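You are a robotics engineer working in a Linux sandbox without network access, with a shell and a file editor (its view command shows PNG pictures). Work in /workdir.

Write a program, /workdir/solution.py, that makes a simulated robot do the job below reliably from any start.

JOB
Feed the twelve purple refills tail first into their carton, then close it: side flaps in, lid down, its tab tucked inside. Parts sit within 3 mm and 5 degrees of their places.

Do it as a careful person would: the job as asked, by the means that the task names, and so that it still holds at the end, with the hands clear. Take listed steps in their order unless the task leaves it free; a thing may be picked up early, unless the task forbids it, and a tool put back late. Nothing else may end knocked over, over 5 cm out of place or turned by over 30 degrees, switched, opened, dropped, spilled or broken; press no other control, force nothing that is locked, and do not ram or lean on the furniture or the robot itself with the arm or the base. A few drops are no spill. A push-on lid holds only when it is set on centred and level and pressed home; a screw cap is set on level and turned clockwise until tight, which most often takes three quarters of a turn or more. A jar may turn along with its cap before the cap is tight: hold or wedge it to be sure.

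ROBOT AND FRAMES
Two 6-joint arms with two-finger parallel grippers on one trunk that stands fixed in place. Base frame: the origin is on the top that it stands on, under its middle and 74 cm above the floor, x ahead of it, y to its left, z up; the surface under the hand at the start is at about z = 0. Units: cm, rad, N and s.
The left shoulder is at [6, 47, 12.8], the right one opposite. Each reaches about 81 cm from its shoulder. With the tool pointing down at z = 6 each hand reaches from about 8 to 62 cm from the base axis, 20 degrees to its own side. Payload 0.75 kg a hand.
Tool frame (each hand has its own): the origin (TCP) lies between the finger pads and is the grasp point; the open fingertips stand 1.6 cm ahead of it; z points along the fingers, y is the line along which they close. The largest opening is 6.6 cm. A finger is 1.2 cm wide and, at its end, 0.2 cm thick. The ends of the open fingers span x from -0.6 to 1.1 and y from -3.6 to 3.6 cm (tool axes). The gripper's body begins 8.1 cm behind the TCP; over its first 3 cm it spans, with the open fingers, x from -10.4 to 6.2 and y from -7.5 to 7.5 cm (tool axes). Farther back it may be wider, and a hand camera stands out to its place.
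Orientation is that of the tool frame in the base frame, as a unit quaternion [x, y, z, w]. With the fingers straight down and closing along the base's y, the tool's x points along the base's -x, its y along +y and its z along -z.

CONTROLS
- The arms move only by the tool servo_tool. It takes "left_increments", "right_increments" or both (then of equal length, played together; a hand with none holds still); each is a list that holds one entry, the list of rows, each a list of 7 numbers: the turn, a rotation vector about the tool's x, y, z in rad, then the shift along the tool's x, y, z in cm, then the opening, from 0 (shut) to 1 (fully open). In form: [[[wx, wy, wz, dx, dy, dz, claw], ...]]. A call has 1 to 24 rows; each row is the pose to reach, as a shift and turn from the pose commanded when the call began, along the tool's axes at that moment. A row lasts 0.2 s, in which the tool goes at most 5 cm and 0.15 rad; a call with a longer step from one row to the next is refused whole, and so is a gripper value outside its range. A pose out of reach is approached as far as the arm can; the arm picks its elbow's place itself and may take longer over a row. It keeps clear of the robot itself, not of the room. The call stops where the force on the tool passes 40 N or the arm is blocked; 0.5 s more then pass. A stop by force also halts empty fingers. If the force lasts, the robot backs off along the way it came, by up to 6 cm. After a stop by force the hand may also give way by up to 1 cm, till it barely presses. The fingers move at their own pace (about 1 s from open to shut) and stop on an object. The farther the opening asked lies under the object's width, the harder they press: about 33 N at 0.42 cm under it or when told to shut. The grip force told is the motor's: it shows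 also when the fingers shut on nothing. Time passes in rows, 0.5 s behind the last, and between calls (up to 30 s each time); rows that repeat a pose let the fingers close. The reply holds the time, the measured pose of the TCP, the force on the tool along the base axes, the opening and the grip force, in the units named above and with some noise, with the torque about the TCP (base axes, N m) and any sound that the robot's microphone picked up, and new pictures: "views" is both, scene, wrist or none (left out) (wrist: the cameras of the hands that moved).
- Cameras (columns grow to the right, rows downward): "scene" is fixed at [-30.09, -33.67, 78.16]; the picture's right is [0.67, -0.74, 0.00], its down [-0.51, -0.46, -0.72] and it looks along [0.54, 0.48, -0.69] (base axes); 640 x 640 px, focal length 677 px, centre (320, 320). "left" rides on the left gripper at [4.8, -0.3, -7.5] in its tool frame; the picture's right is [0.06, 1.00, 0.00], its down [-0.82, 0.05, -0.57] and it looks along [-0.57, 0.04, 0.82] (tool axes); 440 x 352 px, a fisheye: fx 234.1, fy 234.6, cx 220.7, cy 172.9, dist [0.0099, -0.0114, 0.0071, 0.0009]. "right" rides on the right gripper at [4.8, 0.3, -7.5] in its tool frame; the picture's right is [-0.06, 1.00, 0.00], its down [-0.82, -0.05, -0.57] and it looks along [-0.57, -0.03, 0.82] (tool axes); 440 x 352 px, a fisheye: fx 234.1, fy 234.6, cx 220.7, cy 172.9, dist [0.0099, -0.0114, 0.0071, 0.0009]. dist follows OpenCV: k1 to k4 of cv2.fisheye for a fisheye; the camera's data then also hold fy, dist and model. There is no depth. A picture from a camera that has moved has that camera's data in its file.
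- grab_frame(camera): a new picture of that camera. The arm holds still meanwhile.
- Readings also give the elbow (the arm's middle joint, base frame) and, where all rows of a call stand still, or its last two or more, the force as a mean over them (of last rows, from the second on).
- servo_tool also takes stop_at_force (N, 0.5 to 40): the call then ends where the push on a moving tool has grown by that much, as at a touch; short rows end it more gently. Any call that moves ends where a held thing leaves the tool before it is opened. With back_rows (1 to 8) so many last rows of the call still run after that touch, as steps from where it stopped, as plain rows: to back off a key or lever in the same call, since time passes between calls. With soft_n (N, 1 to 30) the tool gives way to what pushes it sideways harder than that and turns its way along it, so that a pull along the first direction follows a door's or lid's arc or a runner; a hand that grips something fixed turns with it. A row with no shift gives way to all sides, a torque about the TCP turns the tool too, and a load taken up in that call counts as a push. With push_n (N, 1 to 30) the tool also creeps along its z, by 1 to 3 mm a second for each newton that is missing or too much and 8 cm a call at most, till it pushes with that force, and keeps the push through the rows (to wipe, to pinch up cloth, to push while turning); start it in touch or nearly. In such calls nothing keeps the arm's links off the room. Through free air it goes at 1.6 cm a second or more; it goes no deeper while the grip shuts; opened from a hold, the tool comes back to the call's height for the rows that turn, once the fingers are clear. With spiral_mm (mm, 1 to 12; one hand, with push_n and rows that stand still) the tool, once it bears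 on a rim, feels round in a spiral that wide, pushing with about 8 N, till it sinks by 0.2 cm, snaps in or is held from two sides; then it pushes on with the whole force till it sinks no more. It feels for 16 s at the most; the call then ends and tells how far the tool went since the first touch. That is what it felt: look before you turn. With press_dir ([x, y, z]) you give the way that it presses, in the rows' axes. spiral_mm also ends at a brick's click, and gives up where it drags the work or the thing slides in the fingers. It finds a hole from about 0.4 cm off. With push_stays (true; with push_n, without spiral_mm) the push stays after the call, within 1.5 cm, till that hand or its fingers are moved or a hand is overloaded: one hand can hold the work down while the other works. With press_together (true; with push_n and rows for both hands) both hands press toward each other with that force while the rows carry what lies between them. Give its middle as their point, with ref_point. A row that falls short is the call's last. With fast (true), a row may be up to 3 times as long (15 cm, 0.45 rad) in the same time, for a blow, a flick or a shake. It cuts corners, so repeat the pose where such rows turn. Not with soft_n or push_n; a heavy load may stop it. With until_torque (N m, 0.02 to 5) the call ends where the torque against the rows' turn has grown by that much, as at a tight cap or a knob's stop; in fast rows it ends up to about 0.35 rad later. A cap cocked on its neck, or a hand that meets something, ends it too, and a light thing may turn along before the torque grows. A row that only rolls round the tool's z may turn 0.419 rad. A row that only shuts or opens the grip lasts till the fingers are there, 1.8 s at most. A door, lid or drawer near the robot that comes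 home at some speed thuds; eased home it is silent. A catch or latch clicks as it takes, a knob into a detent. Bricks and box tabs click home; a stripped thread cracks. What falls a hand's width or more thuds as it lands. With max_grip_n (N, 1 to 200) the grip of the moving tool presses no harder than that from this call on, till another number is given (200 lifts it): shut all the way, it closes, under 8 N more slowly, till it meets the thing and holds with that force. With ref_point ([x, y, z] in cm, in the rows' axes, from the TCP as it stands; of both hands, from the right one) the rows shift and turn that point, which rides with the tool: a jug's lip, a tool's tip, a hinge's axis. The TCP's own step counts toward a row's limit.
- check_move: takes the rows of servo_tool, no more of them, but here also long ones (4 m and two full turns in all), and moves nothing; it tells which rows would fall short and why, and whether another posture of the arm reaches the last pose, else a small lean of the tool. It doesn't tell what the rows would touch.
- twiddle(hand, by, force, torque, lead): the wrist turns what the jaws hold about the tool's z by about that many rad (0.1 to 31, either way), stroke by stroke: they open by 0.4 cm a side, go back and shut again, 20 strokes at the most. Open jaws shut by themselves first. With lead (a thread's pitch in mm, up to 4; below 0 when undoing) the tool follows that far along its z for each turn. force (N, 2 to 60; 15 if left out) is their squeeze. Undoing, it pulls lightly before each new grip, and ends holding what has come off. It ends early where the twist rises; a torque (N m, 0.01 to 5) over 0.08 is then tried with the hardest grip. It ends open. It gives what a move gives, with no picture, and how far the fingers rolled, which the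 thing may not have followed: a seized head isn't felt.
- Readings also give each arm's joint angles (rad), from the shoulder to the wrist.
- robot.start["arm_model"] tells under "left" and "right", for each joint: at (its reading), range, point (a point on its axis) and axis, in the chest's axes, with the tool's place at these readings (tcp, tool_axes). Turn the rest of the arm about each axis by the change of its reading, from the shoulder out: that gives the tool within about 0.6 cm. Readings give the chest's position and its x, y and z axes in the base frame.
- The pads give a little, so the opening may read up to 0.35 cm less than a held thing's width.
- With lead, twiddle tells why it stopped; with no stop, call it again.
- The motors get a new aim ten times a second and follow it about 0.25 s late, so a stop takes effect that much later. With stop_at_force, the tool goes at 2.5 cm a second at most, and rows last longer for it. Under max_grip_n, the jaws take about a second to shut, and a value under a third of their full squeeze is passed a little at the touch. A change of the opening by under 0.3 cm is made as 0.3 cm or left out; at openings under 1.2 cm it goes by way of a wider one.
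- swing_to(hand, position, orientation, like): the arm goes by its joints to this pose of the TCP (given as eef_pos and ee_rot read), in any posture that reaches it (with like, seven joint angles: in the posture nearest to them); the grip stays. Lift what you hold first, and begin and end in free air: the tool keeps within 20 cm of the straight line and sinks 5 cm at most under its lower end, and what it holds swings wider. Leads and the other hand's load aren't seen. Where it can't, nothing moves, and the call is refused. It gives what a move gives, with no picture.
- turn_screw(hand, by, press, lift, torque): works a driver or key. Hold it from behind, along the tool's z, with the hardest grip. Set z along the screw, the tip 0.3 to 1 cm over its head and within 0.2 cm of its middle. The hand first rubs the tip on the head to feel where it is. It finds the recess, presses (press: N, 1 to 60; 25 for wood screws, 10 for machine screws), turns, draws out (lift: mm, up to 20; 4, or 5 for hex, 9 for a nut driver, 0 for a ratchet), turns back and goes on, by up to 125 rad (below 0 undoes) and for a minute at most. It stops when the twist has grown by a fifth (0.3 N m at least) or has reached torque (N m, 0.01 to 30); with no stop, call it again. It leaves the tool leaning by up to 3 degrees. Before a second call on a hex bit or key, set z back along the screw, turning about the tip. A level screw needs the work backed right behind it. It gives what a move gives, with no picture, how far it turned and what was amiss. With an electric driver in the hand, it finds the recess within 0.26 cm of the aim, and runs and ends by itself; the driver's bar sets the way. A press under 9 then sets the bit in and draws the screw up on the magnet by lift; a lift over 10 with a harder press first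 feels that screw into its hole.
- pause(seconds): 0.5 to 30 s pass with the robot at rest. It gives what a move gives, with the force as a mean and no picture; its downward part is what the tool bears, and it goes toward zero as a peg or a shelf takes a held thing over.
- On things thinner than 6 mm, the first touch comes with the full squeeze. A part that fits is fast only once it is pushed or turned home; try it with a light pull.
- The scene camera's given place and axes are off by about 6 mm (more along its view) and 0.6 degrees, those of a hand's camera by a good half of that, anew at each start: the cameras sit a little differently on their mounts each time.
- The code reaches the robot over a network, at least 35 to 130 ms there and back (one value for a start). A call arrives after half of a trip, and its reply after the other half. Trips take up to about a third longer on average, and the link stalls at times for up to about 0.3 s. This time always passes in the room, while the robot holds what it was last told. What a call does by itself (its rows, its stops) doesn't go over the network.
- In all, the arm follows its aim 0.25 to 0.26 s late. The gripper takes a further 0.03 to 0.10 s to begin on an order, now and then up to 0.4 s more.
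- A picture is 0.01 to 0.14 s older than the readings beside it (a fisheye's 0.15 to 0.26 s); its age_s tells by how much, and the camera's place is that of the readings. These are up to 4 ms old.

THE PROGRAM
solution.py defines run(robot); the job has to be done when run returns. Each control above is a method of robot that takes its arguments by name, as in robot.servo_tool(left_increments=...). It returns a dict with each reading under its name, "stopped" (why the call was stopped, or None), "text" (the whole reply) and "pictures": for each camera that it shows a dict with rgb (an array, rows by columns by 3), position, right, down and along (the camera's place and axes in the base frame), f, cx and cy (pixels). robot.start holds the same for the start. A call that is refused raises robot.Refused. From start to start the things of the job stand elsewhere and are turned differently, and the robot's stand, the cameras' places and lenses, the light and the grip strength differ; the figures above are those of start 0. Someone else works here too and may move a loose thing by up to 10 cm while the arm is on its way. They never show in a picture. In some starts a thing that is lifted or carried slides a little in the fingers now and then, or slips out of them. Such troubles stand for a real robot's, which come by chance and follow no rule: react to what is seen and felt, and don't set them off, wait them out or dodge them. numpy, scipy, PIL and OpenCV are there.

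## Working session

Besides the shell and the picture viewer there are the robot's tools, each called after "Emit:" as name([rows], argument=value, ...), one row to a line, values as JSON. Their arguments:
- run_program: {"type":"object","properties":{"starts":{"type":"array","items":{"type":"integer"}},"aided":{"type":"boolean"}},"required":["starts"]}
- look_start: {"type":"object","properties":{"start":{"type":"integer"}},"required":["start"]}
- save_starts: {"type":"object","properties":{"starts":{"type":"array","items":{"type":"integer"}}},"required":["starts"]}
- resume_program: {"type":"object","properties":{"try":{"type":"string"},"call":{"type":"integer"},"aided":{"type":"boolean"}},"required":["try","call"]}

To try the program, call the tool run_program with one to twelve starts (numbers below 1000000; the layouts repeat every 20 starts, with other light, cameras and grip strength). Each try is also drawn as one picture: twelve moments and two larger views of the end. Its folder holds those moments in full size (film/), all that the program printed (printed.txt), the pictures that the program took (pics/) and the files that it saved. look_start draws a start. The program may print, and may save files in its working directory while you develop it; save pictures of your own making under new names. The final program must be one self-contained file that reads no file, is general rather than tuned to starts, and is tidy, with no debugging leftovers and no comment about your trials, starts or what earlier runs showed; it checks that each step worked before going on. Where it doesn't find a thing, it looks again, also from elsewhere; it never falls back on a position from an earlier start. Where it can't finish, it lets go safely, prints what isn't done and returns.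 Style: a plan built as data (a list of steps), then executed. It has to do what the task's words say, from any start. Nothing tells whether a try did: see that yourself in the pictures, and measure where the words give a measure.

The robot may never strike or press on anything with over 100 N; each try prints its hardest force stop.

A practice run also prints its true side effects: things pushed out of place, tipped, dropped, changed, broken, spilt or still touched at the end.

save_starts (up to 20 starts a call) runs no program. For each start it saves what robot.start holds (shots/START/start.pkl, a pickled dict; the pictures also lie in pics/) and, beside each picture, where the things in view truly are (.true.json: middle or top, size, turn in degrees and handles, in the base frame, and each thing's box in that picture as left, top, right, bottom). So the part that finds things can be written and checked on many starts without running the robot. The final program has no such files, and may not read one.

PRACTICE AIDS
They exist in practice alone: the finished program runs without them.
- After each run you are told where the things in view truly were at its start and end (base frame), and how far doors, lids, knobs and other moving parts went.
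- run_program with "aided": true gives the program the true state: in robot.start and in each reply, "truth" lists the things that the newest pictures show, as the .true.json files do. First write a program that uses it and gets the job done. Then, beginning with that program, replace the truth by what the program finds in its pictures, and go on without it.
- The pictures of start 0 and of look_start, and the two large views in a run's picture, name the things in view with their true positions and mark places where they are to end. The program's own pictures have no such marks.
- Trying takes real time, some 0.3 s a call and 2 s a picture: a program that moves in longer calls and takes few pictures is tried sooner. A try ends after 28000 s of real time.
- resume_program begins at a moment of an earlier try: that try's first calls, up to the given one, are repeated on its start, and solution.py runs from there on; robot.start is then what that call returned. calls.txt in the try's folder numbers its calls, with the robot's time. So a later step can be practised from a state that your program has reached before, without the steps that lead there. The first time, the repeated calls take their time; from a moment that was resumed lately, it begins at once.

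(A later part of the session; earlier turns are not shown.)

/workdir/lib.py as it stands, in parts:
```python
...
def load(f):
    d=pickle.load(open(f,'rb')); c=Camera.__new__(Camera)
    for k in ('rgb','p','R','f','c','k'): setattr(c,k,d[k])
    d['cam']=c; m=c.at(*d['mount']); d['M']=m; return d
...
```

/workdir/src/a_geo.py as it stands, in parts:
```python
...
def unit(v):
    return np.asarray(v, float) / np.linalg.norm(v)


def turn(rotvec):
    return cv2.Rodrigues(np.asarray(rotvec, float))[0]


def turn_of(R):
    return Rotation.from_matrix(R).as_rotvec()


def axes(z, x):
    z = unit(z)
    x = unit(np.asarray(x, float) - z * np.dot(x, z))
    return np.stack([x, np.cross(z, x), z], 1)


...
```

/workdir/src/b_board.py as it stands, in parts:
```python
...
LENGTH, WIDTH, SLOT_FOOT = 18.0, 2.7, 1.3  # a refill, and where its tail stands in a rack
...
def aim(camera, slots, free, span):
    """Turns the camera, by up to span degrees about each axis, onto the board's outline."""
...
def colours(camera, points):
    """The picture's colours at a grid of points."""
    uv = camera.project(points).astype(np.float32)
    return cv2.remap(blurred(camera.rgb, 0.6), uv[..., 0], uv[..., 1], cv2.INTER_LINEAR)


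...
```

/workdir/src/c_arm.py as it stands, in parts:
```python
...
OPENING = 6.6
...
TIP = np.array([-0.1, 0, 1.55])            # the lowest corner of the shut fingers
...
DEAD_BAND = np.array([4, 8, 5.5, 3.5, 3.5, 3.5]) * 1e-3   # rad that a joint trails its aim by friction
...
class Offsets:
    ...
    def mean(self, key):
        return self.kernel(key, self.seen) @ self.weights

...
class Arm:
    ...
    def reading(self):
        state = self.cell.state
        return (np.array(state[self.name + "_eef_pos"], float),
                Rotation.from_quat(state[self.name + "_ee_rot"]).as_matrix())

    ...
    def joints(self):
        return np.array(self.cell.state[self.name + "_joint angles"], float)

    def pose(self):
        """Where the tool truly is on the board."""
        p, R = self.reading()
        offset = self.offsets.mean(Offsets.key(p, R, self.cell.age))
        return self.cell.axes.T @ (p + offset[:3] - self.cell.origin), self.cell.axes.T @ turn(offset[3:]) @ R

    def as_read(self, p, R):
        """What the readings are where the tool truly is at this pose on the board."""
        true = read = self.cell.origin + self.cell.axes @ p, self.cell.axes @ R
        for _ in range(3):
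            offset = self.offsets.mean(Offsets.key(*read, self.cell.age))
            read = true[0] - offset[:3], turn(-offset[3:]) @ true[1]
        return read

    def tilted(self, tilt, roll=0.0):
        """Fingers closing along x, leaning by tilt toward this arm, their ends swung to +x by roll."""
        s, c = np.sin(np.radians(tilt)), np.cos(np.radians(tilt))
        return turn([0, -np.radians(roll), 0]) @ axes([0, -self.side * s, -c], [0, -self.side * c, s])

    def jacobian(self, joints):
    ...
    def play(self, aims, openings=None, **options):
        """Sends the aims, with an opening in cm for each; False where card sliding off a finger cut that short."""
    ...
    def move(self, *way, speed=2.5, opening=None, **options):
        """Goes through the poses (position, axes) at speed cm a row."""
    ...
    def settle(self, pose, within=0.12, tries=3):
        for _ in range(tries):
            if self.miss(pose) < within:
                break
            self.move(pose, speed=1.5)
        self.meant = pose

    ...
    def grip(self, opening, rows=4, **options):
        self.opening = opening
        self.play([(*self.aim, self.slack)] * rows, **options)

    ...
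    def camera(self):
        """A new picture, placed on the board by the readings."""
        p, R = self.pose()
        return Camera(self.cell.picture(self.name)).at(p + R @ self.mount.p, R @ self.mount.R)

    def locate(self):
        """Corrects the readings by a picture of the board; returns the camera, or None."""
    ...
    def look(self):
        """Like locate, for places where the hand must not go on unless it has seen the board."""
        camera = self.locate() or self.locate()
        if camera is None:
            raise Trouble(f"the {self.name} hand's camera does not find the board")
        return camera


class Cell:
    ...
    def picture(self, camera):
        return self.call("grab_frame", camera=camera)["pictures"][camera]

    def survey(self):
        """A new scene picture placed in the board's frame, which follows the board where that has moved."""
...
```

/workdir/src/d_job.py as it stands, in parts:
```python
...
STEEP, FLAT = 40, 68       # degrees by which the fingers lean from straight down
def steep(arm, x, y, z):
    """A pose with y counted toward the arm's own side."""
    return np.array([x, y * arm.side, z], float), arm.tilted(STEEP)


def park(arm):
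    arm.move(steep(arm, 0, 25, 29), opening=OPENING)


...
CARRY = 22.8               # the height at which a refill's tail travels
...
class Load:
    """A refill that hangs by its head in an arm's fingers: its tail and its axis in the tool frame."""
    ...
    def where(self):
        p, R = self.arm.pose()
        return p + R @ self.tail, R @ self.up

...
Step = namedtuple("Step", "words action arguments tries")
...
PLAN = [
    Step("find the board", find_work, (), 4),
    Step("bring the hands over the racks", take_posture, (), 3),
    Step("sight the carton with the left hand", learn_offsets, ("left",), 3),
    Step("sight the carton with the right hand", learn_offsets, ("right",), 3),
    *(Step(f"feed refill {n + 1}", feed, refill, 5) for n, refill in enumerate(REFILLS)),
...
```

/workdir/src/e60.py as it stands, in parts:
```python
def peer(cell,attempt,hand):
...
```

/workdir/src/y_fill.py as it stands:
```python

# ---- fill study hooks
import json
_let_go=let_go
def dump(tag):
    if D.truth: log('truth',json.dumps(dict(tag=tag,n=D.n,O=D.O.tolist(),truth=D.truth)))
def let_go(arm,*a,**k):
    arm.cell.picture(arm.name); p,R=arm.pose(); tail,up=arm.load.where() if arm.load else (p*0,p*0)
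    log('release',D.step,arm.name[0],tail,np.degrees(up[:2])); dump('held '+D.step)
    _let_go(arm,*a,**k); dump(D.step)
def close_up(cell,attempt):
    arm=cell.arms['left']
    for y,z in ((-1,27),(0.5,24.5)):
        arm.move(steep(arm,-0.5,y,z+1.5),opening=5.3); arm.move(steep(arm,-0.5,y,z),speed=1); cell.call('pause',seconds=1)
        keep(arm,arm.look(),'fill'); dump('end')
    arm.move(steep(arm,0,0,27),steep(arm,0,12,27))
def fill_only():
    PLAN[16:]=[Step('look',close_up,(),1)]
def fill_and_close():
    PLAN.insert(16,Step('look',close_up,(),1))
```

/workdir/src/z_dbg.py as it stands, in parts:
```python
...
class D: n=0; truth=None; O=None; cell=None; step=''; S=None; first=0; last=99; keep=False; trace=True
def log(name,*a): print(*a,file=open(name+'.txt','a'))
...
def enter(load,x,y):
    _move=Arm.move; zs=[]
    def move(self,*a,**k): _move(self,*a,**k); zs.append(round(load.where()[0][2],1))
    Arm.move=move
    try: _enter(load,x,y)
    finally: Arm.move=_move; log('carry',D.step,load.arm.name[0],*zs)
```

View /workdir/v/a.png

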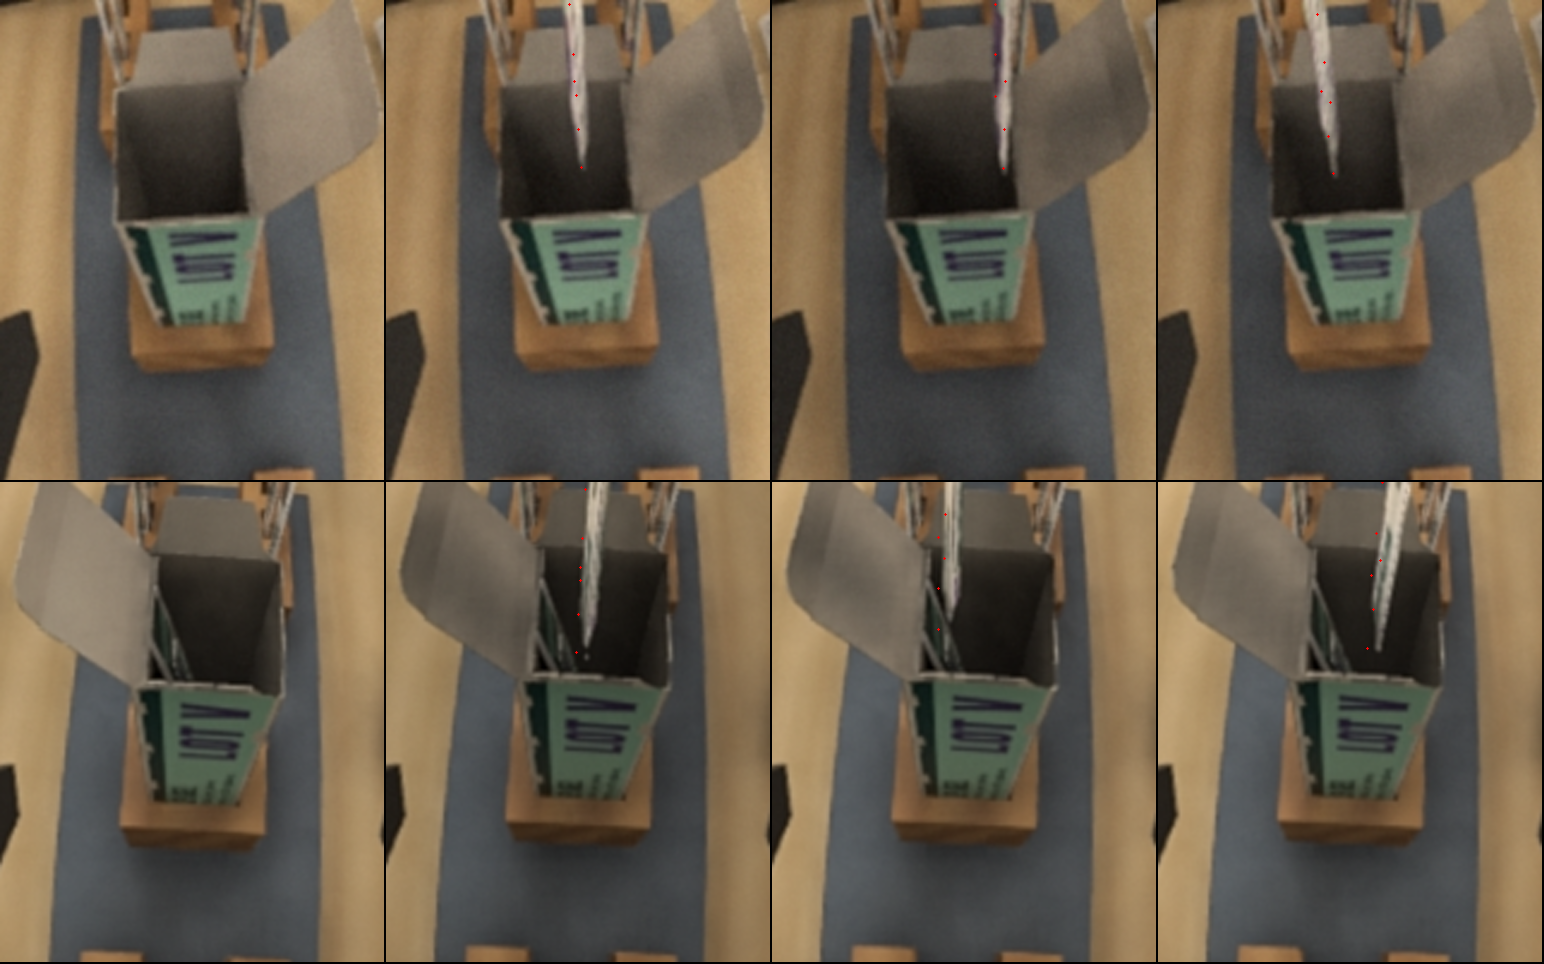

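```bash
cd /workdir && cat > src/e61.py <<'E'
GRASP=19.35; SIDE=1.14; THICK=.41
def _pose(self, tail, lean=0.0):
    R = turn([0, -np.radians(lean), 0]) @ axes([0, 0, 1], [0, 1, 0]) @ axes(self.up, self.arm.tilted(STEEP)[1]).T
    return np.asarray(tail, float) - R @ self.tail, R
Load.pose=_pose
def skew(load,by):
    load.tail=load.tail+[0,by,0]; load.up=unit(load.up-[0,by/17.5,0])
def pick(arm):
    slot = next((slot for slot in arm.cell.slots if slot[1] * arm.side > 0), None)
    x, y = slot[0], abs(slot[1])
    over, head = steep(arm, x, y + 0.85, 22.3), steep(arm, x, y + 0.85, GRASP)
    arm.move(steep(arm, x, y, 26), over, opening=2.6)
    arm.cell.survey()
    arm.look()
    arm.settle(over, 0.3, 1)
    arm.move(head, speed=1.2)
    arm.settle(head, 0.15, 2)
    arm.look()
    arm.grip(0, 5)
    arm.load = Load(arm, slot)
    p, R = arm.pose()
    arm.load.depth = SLOT_FOOT+LENGTH-(p+R@TIP)[2]
    skew(arm.load,getattr(arm,'skew',0))
    arm.cell.slots.remove(slot)
    arm.move((p + [0, 0, 6], R), speed=1.2)
def line_offset(camera,tail,up,lo,hi):
    across=np.arange(-1,1.01,.02)
    profile=colours(camera,tail+np.arange(lo,hi,.2)[:,None,None]*up+across[:,None]*[1,0,0]).sum(2).mean(0)
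    w=np.clip(profile-(np.median(profile)+profile.max())/2,0,None)
    return w@across/w.sum(),profile.max()/np.median(profile)
def gauge(load,peer):
    arm=load.arm; here=load.where()[0]
    watch=steep(peer,-6.2+.3*peer.side*0,8,26); peer.move(watch,opening=OPENING); peer.locate(); peer.settle(watch,.15)
    arm.move(load.pose([*here[:2], CARRY])); arm.move(load.pose([-6.2, 7*arm.side, CARRY]),load.pose([-6.2,0,CARRY]),load.pose([-6.2,0,4.5]))
    arm.move(load.pose([-6.2,0,4]),speed=.5)
    arm.look(); camera=peer.look(); tail,up=load.where()
    off,c=line_offset(camera,tail,up,1,5)
    T=min((t for t in D.truth if t['name']=='purple ink refill'),key=lambda t:np.linalg.norm(np.array(t['centre'])-D.O-tail-9*up))
    log('peer',D.step,arm.name,'cam x %.2f tail x %.2f'%(camera.p[0],tail[0]),'off %.3f c%.1f'%(off,c),'mid %.3f'%line_offset(camera,tail,up,6,10)[0],'truth',np.array(T['centre'])-D.O-tail-9*up)
    keep(peer,camera,'peer')
    by=off*17.5/14.5*np.sign(arm.pose()[1][0,1]); arm.skew=getattr(arm,'skew',0)+by; skew(load,by)
    park(peer)
def approach(arm, aim, back):
    p,R=aim; back=arm.cell.axes@back
    slack=-DEAD_BAND*np.sign(np.linalg.solve(arm.jacobian(arm.joints()),np.r_[back,0,0,0]))
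    arm.play([(p+t*back,R,slack) for t in (.5,1,1,*np.linspace(.9,0,10),0,0)])
def watch(arm,tag):
    if D.watch: arm.cell.picture(arm.name); dump('w %s %s'%(D.step[12:],tag))
D.watch=True
def steady(load, goal, lean, room):
    arm=load.arm; out=-arm.side
    back=np.array([.45+room,-.2*out,1.6]); keep=False
    lead=getattr(arm,'lead',None)
    for i in range(7):
        if lead is None:
            p,R=arm.reading(); lead=arm.aim[0]-p,arm.aim[1]@R.T
        if keep: aim=arm.aim[0]+arm.cell.axes@gap*.8,arm.aim[1]
        else:
            p,R=arm.as_read(*load.pose(goal,lean)); aim=p+lead[0],lead[1]@R
        approach(arm,aim,back); lead=None
        if i==0: arm.locate()
        tail,up=load.where(); gap=goal-tail
        off=np.degrees(turn_of(load.pose(goal,lean)[1]@arm.pose()[1].T))
        log('creep',D.step,arm.name[0],i,'keep' if keep else 'new ',gap,off)
        keep=(abs(off)<[.3,.3,.6]).all() or i>=3
        if keep and (abs(gap)<[.12,.06,.15]).all(): break
    p,R=arm.reading(); arm.lead=arm.aim[0]-p,arm.aim[1]@R.T
    watch(arm,'steady')
def edge(load,x):
    arm=load.arm
    for i in range(14):
        tail,up=load.where(); gap=x-tail[0]
        log('creep',D.step,arm.name[0],'edge',i,'%.3f'%gap,tail,np.degrees(up[:2]))
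        if gap>-.02: break
        J=arm.jacobian(arm.joints())[:,0]
        step=J*np.clip(.6*gap,-.25,-.025)/(arm.cell.axes.T@(J[:3]+np.cross(J[3:],arm.reading()[1]@load.tail)))[0]
        arm.play([(arm.aim[0]+step[:3]*t,turn(step[3:]*t)@arm.aim[1],arm.slack) for t in (.5,1,1)])
    watch(arm,'edge')
def lower(load, n):
    arm = load.arm; out=-arm.side; mouth=load.where()[0][0]
    x=XS[n]+EXTRA[n]; lean=LEANS[n]; height=CORNERS[n]-LENGTH+load.depth
    push=n>0 and EXTRA[n-1]>0
    low=min(2.05,max(x+.3,XS[n-1]+EXTRA[n-1]+THICK+.4 if push else -9))
    y=-.6 if push and n%2 else 1.0
    middle = mouth + (low - mouth) * (0.5 if low > mouth else 0.3)
    first=.7 if push else lean
    arm.move(load.pose([mouth, min(y,.85) * out, 17]), load.pose([middle, y * out, 14],.25*first),
             load.pose([low, y * out, 8],.7*first), load.pose([low, y * out, max(height,3.6 if y<0 else 0) + 1.2], first), speed=0.8)
    arm.locate(); watch(arm,'down')
    if push:
        steady(load,np.array([low-.1,(-.9 if n%2 else 1.0)*out,20.7-LENGTH+load.depth if n%2 else height]),first,.3)
        edge(load,XS[n-1]+THICK)
        arm.move(load.pose([XS[n-1]+THICK+.4,load.where()[0][1],load.where()[0][2]+.5],first),speed=.3)
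        arm.move(load.pose([x+.3,out,height+1],lean),speed=.4); arm.locate(); watch(arm,'over')
    room=min(.25,2.1-x)
    steady(load,np.array([x+room,(SIDE-.27*room)*out,height]),lean,np.clip(2.1-x-room,0,.3))
    edge(load,x)
def _lg(arm, tight):
    arm.load = None
    arm.grip(0.8)
    p, R = arm.pose()
    arm.move((p + [0, 0, 2.0], R), speed=1)
    arm.move(steep(arm, 0, 0, 26))
    arm.locate()
    arm.move(steep(arm, 0, 12, 27))
_let_go=_lg
def feed(cell, attempt, hand, n):
    arm = cell.arms[hand]; other,=[a for a in cell.arms.values() if a is not arm]
    if abs(other.pose()[0][1]) < 22: park(other)
    pick(arm)
    if n in GAUGED: gauge(arm.load,other)
    enter(arm.load, min(1.55,max(0.2,XS[n]+.6)), -0.6 * arm.side)
    lower(arm.load, n)
    let_go(arm, False)
    if any(t['name']=='purple ink refill' and t['tilt']<87 and np.cos(np.radians(t['yaw']))<0 and abs(t['centre'][1]-D.O[1])<4 for t in D.truth): raise KeyboardInterrupt
_run2=run
def run(robot):
    try: _run2(robot)
    except KeyboardInterrupt: print('toppled back at',D.step)
GAUGED=(0,1,2,3)
XS=[-1.68+.70*(n//2)+.255*(n%2) for n in range(12)]
EXTRA=[.5,.5,.45,.4,.35,.3,0,0,0,0,0,0]
LEANS=[2.7]*6+[2.3,2.4,2.5,2.5,2.6,2.6]
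CORNERS=[20.3,20.3,20.0]+[19.75]*7+[19.85,20.1]
PLAN[4:16]=[Step(f"feed refill {n + 1}", feed, (("left","right","right","left")[n%4], n), 1) for n in range(12)]
def put_back(arm): pass
fill_only()
E
./mk.sh a_geo.py b_board.py c_arm.py d_job.py z_dbg.py y_fill.py e61.py
```

```text
(no output)
```

Emit:
run_program(starts=[3136], aided=true)

```text
start 3136: the program ran to its end; ended at 108 s after 78 calls; force stops 0; side effects: none; picture: runs/084_start3136/film.png
truly, at the start (base frame, cm): purple ink refill middle [14.8, 19.0, 10.3], turned 180.0 degrees; purple ink refill middle [22.8, 19.0, 10.3], turned 180.0 degrees; purple ink refill middle [14.8, 23.5, 10.3], turned 180.0 degrees; purple ink refill middle [22.8, 23.5, 10.3], turned 180.0 degrees; purple ink refill middle [14.8, 28.0, 10.3], turned 180.0 degrees; purple ink refill middle [22.8, 28.0, 10.3], turned 180.0 degrees; purple ink refill middle [14.8, -8.0, 10.3], turned 180.0 degrees; purple ink refill middle [22.8, -8.0, 10.3], turned 180.0 degrees; purple ink refill middle [14.8, -12.5, 10.3], turned 180.0 degrees; purple ink refill middle [22.8, -12.5, 10.3], turned 180.0 degrees; purple ink refill middle [14.8, -17.0, 10.3], turned 180.0 degrees; purple ink refill middle [22.8, -17.0, 10.3], turned 180.0 degrees; purple ink carton tuck tab middle [23.4, 5.5, 24.1], turned to 12.0 degrees (shut 100.0, open 0.0); purple ink carton right flap middle [19.0, 2.3, 21.0], turned to 118.0 degrees (shut 0.0, open 140.0); purple ink carton lid middle [22.0, 5.5, 21.7], turned to 122.0 degrees (shut 0.0, open 150.0); purple ink carton left flap middle [19.0, 8.6, 21.1], turned to 112.0 degrees (shut 0.0, open 140.0)
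truly, at the end (base frame, cm): purple ink refill middle [14.8, 19.0, 10.3], turned 160.0 degrees; purple ink refill middle [22.8, 19.0, 10.3], turned 160.0 degrees; purple ink refill middle [14.8, 23.5, 10.3], turned 160.0 degrees; purple ink refill middle [22.8, 23.5, 10.3], turned 160.0 degrees; purple ink refill middle [19.3, 4.4, 10.3], turned 180.0 degrees; purple ink refill middle [22.8, 28.0, 10.3], turned 160.0 degrees; purple ink refill middle [14.8, -8.0, 10.3], turned 160.0 degrees; purple ink refill middle [22.8, -8.0, 10.3], turned 160.0 degrees; purple ink refill middle [14.8, -12.5, 10.3], turned 160.0 degrees; purple ink refill middle [22.8, -12.5, 10.3], turned 160.0 degrees; purple ink refill middle [14.8, -17.0, 10.3], turned 160.0 degrees; purple ink refill middle [22.8, -17.0, 10.3], turned 160.0 degrees; purple ink carton left flap middle [19.0, 8.5, 21.1], turned to 112.0 degrees (shut 0.0, open 140.0); purple ink carton tuck tab middle [23.5, 5.5, 24.2], turned to 12.0 degrees (shut 100.0, open 0.0); purple ink carton lid middle [22.1, 5.5, 21.7], turned to 121.8 degrees (shut 0.0, open 150.0); purple ink carton right flap middle [19.0, 2.3, 21.0], turned to 118.0 degrees (shut 0.0, open 140.0)
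truly, parts that move: purple ink carton tuck tab turns from 100 (shut) to 0 (open) degrees: 12 at the start, 12 to 12 on the way, 12 at the end; purple ink carton right flap turns from 0 (shut) to 140 (open) degrees: 118 at the start, 118 to 118 on the way, 118 at the end; purple ink carton lid turns from 0 (shut) to 150 (open) degrees: 122 at the start, 121.8 to 122 on the way, 121.8 at the end; purple ink carton left flap turns from 0 (shut) to 140 (open) degrees: 112 at the start, 112 to 112 on the way, 112 at the end
toppled back at feed refill 1
```

```bash
cd /workdir && ls && ls src && wc -l src/*.py && cat mk.sh
```

```text
__pycache__
ba.pkl
ba.py
cl.sh
cy.py
dev
dump.py
fc.py
fl.py
fs.py
ft.py
fu.py
hs.py
ik.py
lib.py
mk.sh
mont.py
ob2.py
obs.py
ov.py
pics
pv.py
runs
shots
show.py
sim1.py
solution.py
src
src_old1
src_old2
src_old3
st.sh
start0
sw.py
t1.py
t10.py
t11.py
t12.py
t13.py
t14.py
t15.py
t16.py
t17.py
t18.py
t19.py
t2.py
t20.py
t21.py
t22.py
t23.py
t24.py
t25.py
t26.py
t27.py
t28.py
t29.py
t3.py
t30.py
t31.py
t32.py
t33.py
t34.py
t35.py
t36.py
t37.py
t38.py
t39.py
t4.py
t40.py
t41.py
t42.py
t43.py
t44.py
t5.py
t6.py
t7.py
t8.py
t9.py
tv.py
v
a_geo.py
b_board.py
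c_arm.py
closure_ok.txt
d_job.py
e10.py
e11.py
e12.py
e13.py
e14.py
e15.py
e16.py
e17.py
e18.py
e19.py
e20.py
e21.py
e22.py
e23.py
e24.py
e25.py
e26.py
e27.py
e28.py
e29.py
e30.py
e31.py
e32.py
e33.py
e34.py
e35.py
e36.py
e37.py
e38.py
e39.py
e40.py
e41.py
e42.py
e43.py
e44.py
e45.py
e46.py
e47.py
e48.py
e49.py
e5.py
e50.py
e51.py
e52.py
e53.py
e54.py
e55.py
e56.py
e57.py
e58.py
e59.py
e60.py
e61.py
e7.py
e8.py
e9.py
s_state.py
y_close.py
y_fill.py
y_ob.py
z_dbg.py
   126 src/a_geo.py
   193 src/b_board.py
   318 src/c_arm.py
   420 src/d_job.py
    54 src/e10.py
    17 src/e11.py
    42 src/e12.py
    19 src/e13.py
    58 src/e14.py
    59 src/e15.py
     9 src/e16.py
    17 src/e17.py
    18 src/e18.py
    12 src/e19.py
    16 src/e20.py
    15 src/e21.py
    19 src/e22.py
    58 src/e23.py
    85 src/e24.py
    23 src/e25.py
    22 src/e26.py
    13 src/e27.py
    79 src/e28.py
    10 src/e29.py
     1 src/e30.py
     9 src/e31.py
     1 src/e32.py
    16 src/e33.py
    16 src/e34.py
    45 src/e35.py
    56 src/e36.py
    34 src/e37.py
    17 src/e38.py
    14 src/e39.py
    56 src/e40.py
    66 src/e41.py
    22 src/e42.py
    21 src/e43.py
    23 src/e44.py
    10 src/e45.py
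    28 src/e46.py
    56 src/e47.py
    22 src/e48.py
    23 src/e49.py
    45 src/e5.py
    55 src/e50.py
    14 src/e51.py
    46 src/e52.py
    32 src/e53.py
    12 src/e54.py
    21 src/e55.py
    67 src/e56.py
     7 src/e57.py
    85 src/e58.py
    15 src/e59.py
    19 src/e60.py
   127 src/e61.py
    29 src/e7.py
    34 src/e8.py
    19 src/e9.py
     1 src/s_state.py
    34 src/y_close.py
    20 src/y_fill.py
    29 src/y_ob.py
   114 src/z_dbg.py
  3063 total
#!/bin/sh
cd /workdir/src; cat "$@" > ../solution.py
```

```bash
cd /workdir && cat src/a_geo.py src/c_arm.py
```

```text
"""Feeds twelve refills into their carton and closes it.

All poses are given in the frame of the work board: its origin is on the table under the carton,
x points to the lid's hinge, y along the racks, z up. Lengths are in cm.
"""
import copy
from collections import namedtuple
from contextlib import suppress

import cv2
import numpy as np
from scipy.linalg import block_diag
from scipy.ndimage import map_coordinates
from scipy.spatial.distance import cdist
from scipy.spatial.transform import Rotation

# ---------------------------------------------------------------- geometry


def unit(v):
    return np.asarray(v, float) / np.linalg.norm(v)


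def turn(rotvec):
    return cv2.Rodrigues(np.asarray(rotvec, float))[0]


def turn_of(R):
    return Rotation.from_matrix(R).as_rotvec()


def axes(z, x):
    z = unit(z)
    x = unit(np.asarray(x, float) - z * np.dot(x, z))
    return np.stack([x, np.cross(z, x), z], 1)


class Camera:
    """A pinhole or fisheye camera at position p with axes R (right, down, along)."""

    def __init__(self, picture):
        self.rgb = picture["rgb"]
        self.p = np.array(picture["position"], float)
        self.R = axes(picture["along"], picture["right"])
        self.f = np.array([picture["f"], picture.get("fy", picture["f"])], float)
        self.c = np.array([picture["cx"], picture["cy"]], float)
        self.k = np.array(picture["dist"], float) if picture.get("model") == "fisheye" else None

    def at(self, p, R):
        other = copy.copy(self)
        other.p, other.R = p, R
        return other

    def nudged(self, step):
        return self.at(self.p + step[:3], turn(step[3:]) @ self.R)

    def _bulge(self, angle):
        return np.polyval([*self.k[::-1], 1], angle * angle)

    def project(self, points):
        q = (np.asarray(points, float) - self.p) @ self.R
        if self.k is None:
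            return q[..., :2] / q[..., 2:] * self.f + self.c
        r = np.linalg.norm(q[..., :2], axis=-1, keepdims=True) + 1e-12
        angle = np.arctan2(r, q[..., 2:])
        return q[..., :2] / r * angle * self._bulge(angle) * self.f + self.c

    def rays(self, pixels):
        m = (np.asarray(pixels, float) - self.c) / self.f
        if self.k is None:
            d = np.concatenate([m, np.ones_like(m[..., :1])], -1)
        else:
            r = np.linalg.norm(m, axis=-1, keepdims=True) + 1e-12
            angle = r
            for _ in range(5):
                angle = r / self._bulge(angle)
            d = np.concatenate([m / r * np.sin(angle), np.cos(angle)], -1)
        return d @ self.R.T / np.linalg.norm(d, axis=-1, keepdims=True)

    def normals(self, points, tangents):
        """Pixels of points on edges, the edges' normals there, and their pixels per cm."""
        uv = self.project(points)
        t = (self.project(points + 0.02 * tangents) - uv) / 0.02
        scale = np.linalg.norm(t, axis=1) + 1e-9
        return uv, np.stack([-t[:, 1], t[:, 0]], 1) / scale[:, None], scale

    def slopes(self, points, normals):
        """How far points move along their normals in the picture as the camera is nudged."""
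        uv = self.project(points)
        return np.stack([((self.nudged(e * 1e-4).project(points) - uv) * normals).sum(1) / 1e-4
                         for e in np.eye(6)], 1)


def sample(image, uv):
    return map_coordinates(image, [uv[..., 1], uv[..., 0]], order=1, mode="nearest")


def blurred(image, sigma=0.7):
    return cv2.GaussianBlur(image.astype(np.float32), (0, 0), sigma)


def warmth(rgb):
    """Red less blue: high on wood, low on the mat."""
    image = blurred(rgb)
    return image[..., 0] - image[..., 2]


def steepest_rise(image, uv, normals, reach):
    """Offset along each normal of the steepest rise of the image, and its height."""
    s = np.arange(-reach - 1, reach + 1.01, 0.5)
    profile = sample(image, uv[:, None] + s[None, :, None] * normals[:, None])
    rise, s = profile[:, 4:] - profile[:, :-4], s[2:-2]
    j = np.clip((rise * (1 - 0.3 * (s / reach) ** 2)).argmax(1), 1, len(s) - 2)
    a, b, c = (rise[np.arange(len(j)), j + i] for i in (-1, 0, 1))
    return s[j] + 0.5 * np.clip(0.5 * (a - c) / np.minimum(a - 2 * b + c, -1e-6), -1, 1), b


def robust_step(slopes, offsets, scale, stiffness, strain):
    """The step that explains the offsets, outliers aside, against a prior already off by strain."""
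    step = np.zeros(slopes.shape[1])
    for _ in range(8):
        w = 1 / (1 + ((offsets - slopes @ step) / scale) ** 2)
        step = np.linalg.solve(slopes.T @ (slopes * w[:, None]) + stiffness,
                               slopes.T @ (w * offsets) - stiffness @ strain)
    return step, offsets - slopes @ step


# ---------------------------------------------------------------- the arms

OPENING = 6.6
# A finger's outline as its hand's camera sees it, wide open, in the tool frame.
FINGER = np.array([[1.852, 5.299, -3.171], [0.858, 3.332, 1.637], [-0.105, 3.286, 1.532], [-2.067, 3.772, -4.5]])
TIP = np.array([-0.1, 0, 1.55])            # the lowest corner of the shut fingers
POSTURE = [0.8, -0.4, 0, 2.0, 0.5, 0.9, 2.3]
DEAD_BAND = np.array([4, 8, 5.5, 3.5, 3.5, 3.5]) * 1e-3   # rad that a joint trails its aim by friction
SAG = 1.0                  # by which a hand hangs under its aim


class Trouble(Exception):
    """A step could not be done."""


class Dropped(Trouble):
    """The refill has left the fingers."""


def fit_fingers(given, brightness):
    """A hand camera laid onto the outline of its open fingers, and the share of the worse one that matches."""
    points, tangents = [], []
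    for side in (1, -1):
        corners = FINGER * [1, side, 1]
        for i, (first, last, count) in enumerate([(0.05, 0.92, 14), (0.25, 0.75, 5), (0.04, 0.95, 24)]):
            edge = corners[i + 1] - corners[i]
            points += [corners[i] + t * edge for t in np.linspace(first, last, count)]
            tangents += [side * unit(edge)] * count
    points, tangents = np.array(points), np.array(tangents)
    stiffness = np.diag(1 / np.array([0.9, 0.9, 1.2, 0.0105, 0.0105, 0.0105]) ** 2)
    strain = np.zeros(6)
    for reach in (20, 12, 6, 3, 2):
        camera = given.nudged(strain)
        uv, n, _ = camera.normals(points, tangents)
        offset, rise = steepest_rise(np.sqrt(brightness), uv, n, reach)
        good = rise > 0.3 * np.median(rise)
        step, rest = robust_step(camera.slopes(points[good], n[good]), offset[good],
                                 max(0.5, reach / 5), stiffness, strain)
        strain = strain + step
    good[good] = abs(rest) < 0.7
    return given.nudged(strain), good.reshape(2, -1).mean(1).min()


def past_fingers(mount, width):
    """1 where a hand's camera sees past its own fingers, else 0."""
    height, breadth = mount.rgb.shape[:2]
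    free = np.ones((height, breadth), np.uint8)
    for side, far in ((1, breadth + 50), (-1, -50)):
        a, b, c, d = (FINGER - [0, (OPENING - width) / 2, 0]) * [1, side, 1]
        uv = mount.project([a, (a + b) / 2, b, c, d, d + 0.45 * (d - c)])
        corners = np.vstack([[far, uv[0, 1] - 12], uv[0] - [0, 10], uv[1:],
                             [uv[-1, 0], height + 50], [far, height + 50]])
        cv2.fillPoly(free, [np.round(corners).astype(np.int32)], 0)
    return cv2.erode(free, np.ones((9, 9), np.uint8)).astype(np.float32)


class Offsets:
    """How far a hand truly is from its readings (a shift and a turn, base frame).

    This is a smooth function of the hand's pose, learnt from all its pictures as a Gaussian
    process. The board may drift meanwhile; its age counts how far it may have done so.
    """

    SPREAD = np.diag(np.array([1.2, 1.2, 1.2, 0.05, 0.05, 0.05]) ** 2)
    DRIFT = np.diag(np.array([0.01, 0.01, 0, 0, 0, 0.0002]) ** 2)

    def __init__(self):
        self.seen, self.firmness, self.pull = np.zeros((0, 13)), [], []
        self.weights, self.gain = np.zeros(0), np.zeros((0, 0))

    @staticmethod
    def key(p, R, age):
        return np.r_[p / 40, R.ravel() / 1.8, age][None]

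    def kernel(self, a, b):
        d = cdist(a[:, :12], b[:, :12])
        smooth = 1 + np.exp(-d * d / 2) + 0.003 * np.exp(-3 * d)
        return np.kron(smooth, self.SPREAD) + np.kron(np.minimum.outer(a[:, 12], b[:, 12]), self.DRIFT)

    def mean(self, key):
        return self.kernel(key, self.seen) @ self.weights

    def doubt(self, key):
        k = self.kernel(key, self.seen)
        return self.kernel(key, key) - k @ self.gain @ k.T

    def learn(self, key, offset, firmness):
        """Takes in the offset that a picture gave when weighed against what was known."""
        self.pull.append(firmness @ offset + np.linalg.solve(self.doubt(key), offset - self.mean(key)))
        self.firmness.append(firmness)
        self.seen = np.vstack([self.seen, key])
        firm = block_diag(*self.firmness)
        inverse = np.linalg.inv(np.eye(len(firm)) + firm @ self.kernel(self.seen, self.seen))
        self.weights, self.gain = inverse @ np.concatenate(self.pull), inverse @ firm


class Arm:
    """One arm, steered in the board's frame. Its camera tells how far the readings are off."""

    def __init__(self, cell, name):
        self.cell, self.name = cell, name
        self.side = 1 if name == "left" else -1
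        start = cell.robot.start
        self.model = {key: np.array(value) for key, value in start["arm_model"][name].items()}
        camera, (p, R) = Camera(start["pictures"][name]), self.reading()
        self.given = self.mount = camera.at(R.T @ (camera.p - p), R.T @ camera.R)
        self.brightest = blurred(camera.rgb).mean(2)
        self.offsets = Offsets()
        self.aim, self.slack, self.opening = self.reading(), np.zeros(6), OPENING
        self.meant = None          # where the last move led, had nothing held the tool back
        self.load = None

    def reading(self):
        state = self.cell.state
        return (np.array(state[self.name + "_eef_pos"], float),
                Rotation.from_quat(state[self.name + "_ee_rot"]).as_matrix())

    def width(self):
        return self.cell.state[self.name + "_grip_width"]

    def joints(self):
        return np.array(self.cell.state[self.name + "_joint angles"], float)

    def pose(self):
        """Where the tool truly is on the board."""
        p, R = self.reading()
        offset = self.offsets.mean(Offsets.key(p, R, self.cell.age))
        return self.cell.axes.T @ (p + offset[:3] - self.cell.origin), self.cell.axes.T @ turn(offset[3:]) @ R

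    def as_read(self, p, R):
        """What the readings are where the tool truly is at this pose on the board."""
        true = read = self.cell.origin + self.cell.axes @ p, self.cell.axes @ R
        for _ in range(3):
            offset = self.offsets.mean(Offsets.key(*read, self.cell.age))
            read = true[0] - offset[:3], turn(-offset[3:]) @ true[1]
        return read

    def tilted(self, tilt, roll=0.0):
        """Fingers closing along x, leaning by tilt toward this arm, their ends swung to +x by roll."""
        s, c = np.sin(np.radians(tilt)), np.cos(np.radians(tilt))
        return turn([0, -np.radians(roll), 0]) @ axes([0, -self.side * s, -c], [0, -self.side * c, s])

    def jacobian(self, joints):
        model, R, t, lines = self.model, np.eye(3), np.zeros(3), []
        for axis, point, angle in zip(model["axis"], model["point"], joints - model["at"]):
            lines.append((R @ axis, R @ point + t))
            step = turn(axis * angle)
            t, R = t + R @ (point - step @ point), R @ step
        tcp = R @ model["tcp"] + t
        return np.array([np.r_[np.cross(a, tcp - o), a] for a, o in lines if a.any()]).T

    def aims(self, start, way, speed, least=1):
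        """Aims that lead the tool from start (as read) along the way, each joint's friction allowed for."""
        joints = self.joints()
        driven = self.model["axis"].any(1)
        p, R = start
        lead, lead_turn, slack = self.aim[0] - p, self.aim[1] @ R.T, self.slack
        for goal, goal_R in (self.as_read(*pose) for pose in way):
            step = np.r_[goal - p, turn_of(goal_R @ R.T)]
            count = max(least, int(max(np.linalg.norm(step[:3]) / speed, np.linalg.norm(step[3:]) / 0.1)) + 1)
            for _ in range(count):
                p, R = p + step[:3] / count, turn(step[3:] / count) @ R
                J = self.jacobian(joints)
                change = np.linalg.lstsq(J, step / count, rcond=1e-4)[0]
                joints[driven] += change
                slack = np.where(abs(change) * count > 0.001, DEAD_BAND * np.sign(change), slack)
                extra = J @ (slack - self.slack)
                yield p + lead + extra[:3], turn(extra[3:]) @ lead_turn @ R, slack

    def play(self, aims, openings=None, **options):
        """Sends the aims, with an opening in cm for each; False where card sliding off a finger cut that short."""
        steps = list(zip(aims, openings or [self.opening] * len(aims)))
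        for i in range(0, len(steps), 24):
            p0, R0 = self.aim
            part = steps[i:i + 24]
            rows = [np.r_[turn_of(R0.T @ R), R0.T @ (p - p0), opening / OPENING].tolist() for (p, R, _), opening in part]
            stopped = self.cell.call("servo_tool", **{self.name + "_increments": [rows]}, **options)["stopped"]
            (p, R, self.slack), self.opening = part[-1]
            self.aim = self.reading() if stopped else (p, R)
            if stopped:
                self.meant = self.pose()
                if "held thing" not in stopped:
                    raise Trouble(stopped)
                if self.load is not None:
                    raise Dropped("the refill has slipped out")
                arm = self.cell.arms["left" if "left hand" in stopped else "right"]
                arm.aim = p, R = arm.reading()
                arm.play([(p + [0, 0, SAG], R, arm.slack)] * 2)
                return False
        return True

    def move(self, *way, speed=2.5, opening=None, **options):
        """Goes through the poses (position, axes) at speed cm a row."""
        if opening is not None:
            self.opening = opening
        aims = list(self.aims(self.reading(), way, speed))
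        self.meant = way[-1]
        if not self.play(aims + aims[-1:], **options):
            self.move(way[-1], speed=speed)

    def glide(self, pose, opening=0.0, pressing=False, **options):
        """Goes slowly to the pose, the opening in step. A pressing tool does not make up for its lag."""
        aims = list(self.aims(self.as_read(*self.meant) if pressing else self.reading(), [pose], 1.0, 6))
        openings = np.linspace(self.opening, opening, len(aims) + 1)[1:].tolist()
        self.meant = pose
        if not self.play(aims + aims[-1:], openings + [opening], **options):
            self.move(pose, speed=0.5)

    def miss(self, pose):
        """How far the tool is from the pose, in cm, a turn counted at 15 cm from it."""
        p, R = self.pose()
        return max(np.linalg.norm(p - pose[0]), 15 * np.linalg.norm(turn_of(pose[1] @ R.T)))

    def settle(self, pose, within=0.12, tries=3):
        for _ in range(tries):
            if self.miss(pose) < within:
                break
            self.move(pose, speed=1.5)
        self.meant = pose

    def creep(self, point, goal):
        """Edges a point of the tool frame to an x and y by shoulder and elbow, which slip least."""
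        for _ in range(16):
            p, R = self.pose()
            gap = goal - (p + R @ point)[:2]
            if abs(gap).max() < 0.07:
                break
            J = self.jacobian(self.joints())[:, [0, 2]]
            motion = self.cell.axes.T @ (J[:3] + np.cross(J[3:].T, self.reading()[1] @ point).T)
            change = np.linalg.solve(motion[:2], gap)
            change = np.where(abs(change) > 0.001, np.clip(change, -0.003, 0.003), 0)
            slack = self.slack.copy()
            slack[[0, 2]] = np.where(change, DEAD_BAND[[0, 2]] * np.sign(change), slack[[0, 2]])
            step = J @ (change + 0.3 * (slack - self.slack)[[0, 2]])
            self.play([(self.aim[0] + step[:3], turn(step[3:]) @ self.aim[1], slack)] * 2)

    def grip(self, opening, rows=4, **options):
        self.opening = opening
        self.play([(*self.aim, self.slack)] * rows, **options)

    def swing(self, pose):
        p, R = self.as_read(*pose)
        self.cell.call("swing_to", hand=self.name, position=p.tolist(), like=POSTURE,
                       orientation=Rotation.from_matrix(R).as_quat().tolist())
        self.cell.call("pause", seconds=1)
        self.aim, self.slack = (p, R), np.zeros(6)

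    def calibrate(self):
        """Finds how the camera sits on the hand. Only the fingers stay dark in all pictures."""
        self.brightest = np.maximum(self.brightest, blurred(self.camera().rgb).mean(2))
        self.mount, match = fit_fingers(self.given, self.brightest)
        if match < 0.7:
            raise Trouble(f"the {self.name} hand's camera does not make out its fingers")

    def camera(self):
        """A new picture, placed on the board by the readings."""
        p, R = self.pose()
        return Camera(self.cell.picture(self.name)).at(p + R @ self.mount.p, R @ self.mount.R)

    def locate(self):
        """Corrects the readings by a picture of the board; returns the camera, or None."""
        cell, guess = self.cell, self.camera()
        p, R = self.reading()
        key, free = Offsets.key(p, R, cell.age), past_fingers(self.mount, self.width())
        to_nudge = np.kron(np.eye(2), cell.axes.T)
        to_nudge[:3, 3:] = cell.axes.T @ np.cross(np.eye(3), R @ self.mount.p).T
        doubt = to_nudge @ self.offsets.doubt(key) @ to_nudge.T
        span = min(9, int(np.degrees(3 * np.sqrt(doubt.diagonal()[3:].max()))))
        start = aim(guess, cell.slots, free, span) if span > 1 else guess
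        camera, match, firmness = fit_board(start, cell.slots, free, guess, EDGE_NOISE ** 2 * np.linalg.inv(doubt))
        if match < 0.6:
            return None
        true_R = cell.axes @ camera.R @ self.mount.R.T
        offset = np.r_[cell.origin + cell.axes @ camera.p - true_R @ self.mount.p - p, turn_of(true_R @ R.T)]
        self.offsets.learn(key, offset, to_nudge.T @ firmness @ to_nudge / EDGE_NOISE ** 2)
        cell.age += 1
        return camera

    def look(self):
        """Like locate, for places where the hand must not go on unless it has seen the board."""
        camera = self.locate() or self.locate()
        if camera is None:
            raise Trouble(f"the {self.name} hand's camera does not find the board")
        return camera


class Cell:
    """The robot, its newest readings and what is known of the board."""

    def __init__(self, robot):
        self.robot, self.state = robot, dict(robot.start)
        self.origin, self.axes, self.view = np.zeros(3), np.eye(3), None
        self.slots, self.age = list(SLOTS), 0
        self.arms = {name: Arm(self, name) for name in ("left", "right")}

    def call(self, control, **arguments):
        reply = getattr(self.robot, control)(**arguments)
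        self.state.update(reply)
        return reply

    def picture(self, camera):
        return self.call("grab_frame", camera=camera)["pictures"][camera]

    def survey(self):
        """A new scene picture placed in the board's frame, which follows the board where that has moved."""
        camera, known = Camera(self.picture("scene")), self.view
        view = find_board(camera, self.slots, known)
        if view is None:
            return known and camera.at(known.p, known.R)
        ends = np.array([[0, 22, 6], [0, -22, 6]])
        moved = known is not None and abs(view.project(ends) - known.project(ends)).max() > 2.5
        if known is None or moved:
            self.view, (self.origin, self.axes) = view, board_frame(camera, view)
        if moved:
            self.age += 2500
            raise Trouble("the board has moved")
        return view
```

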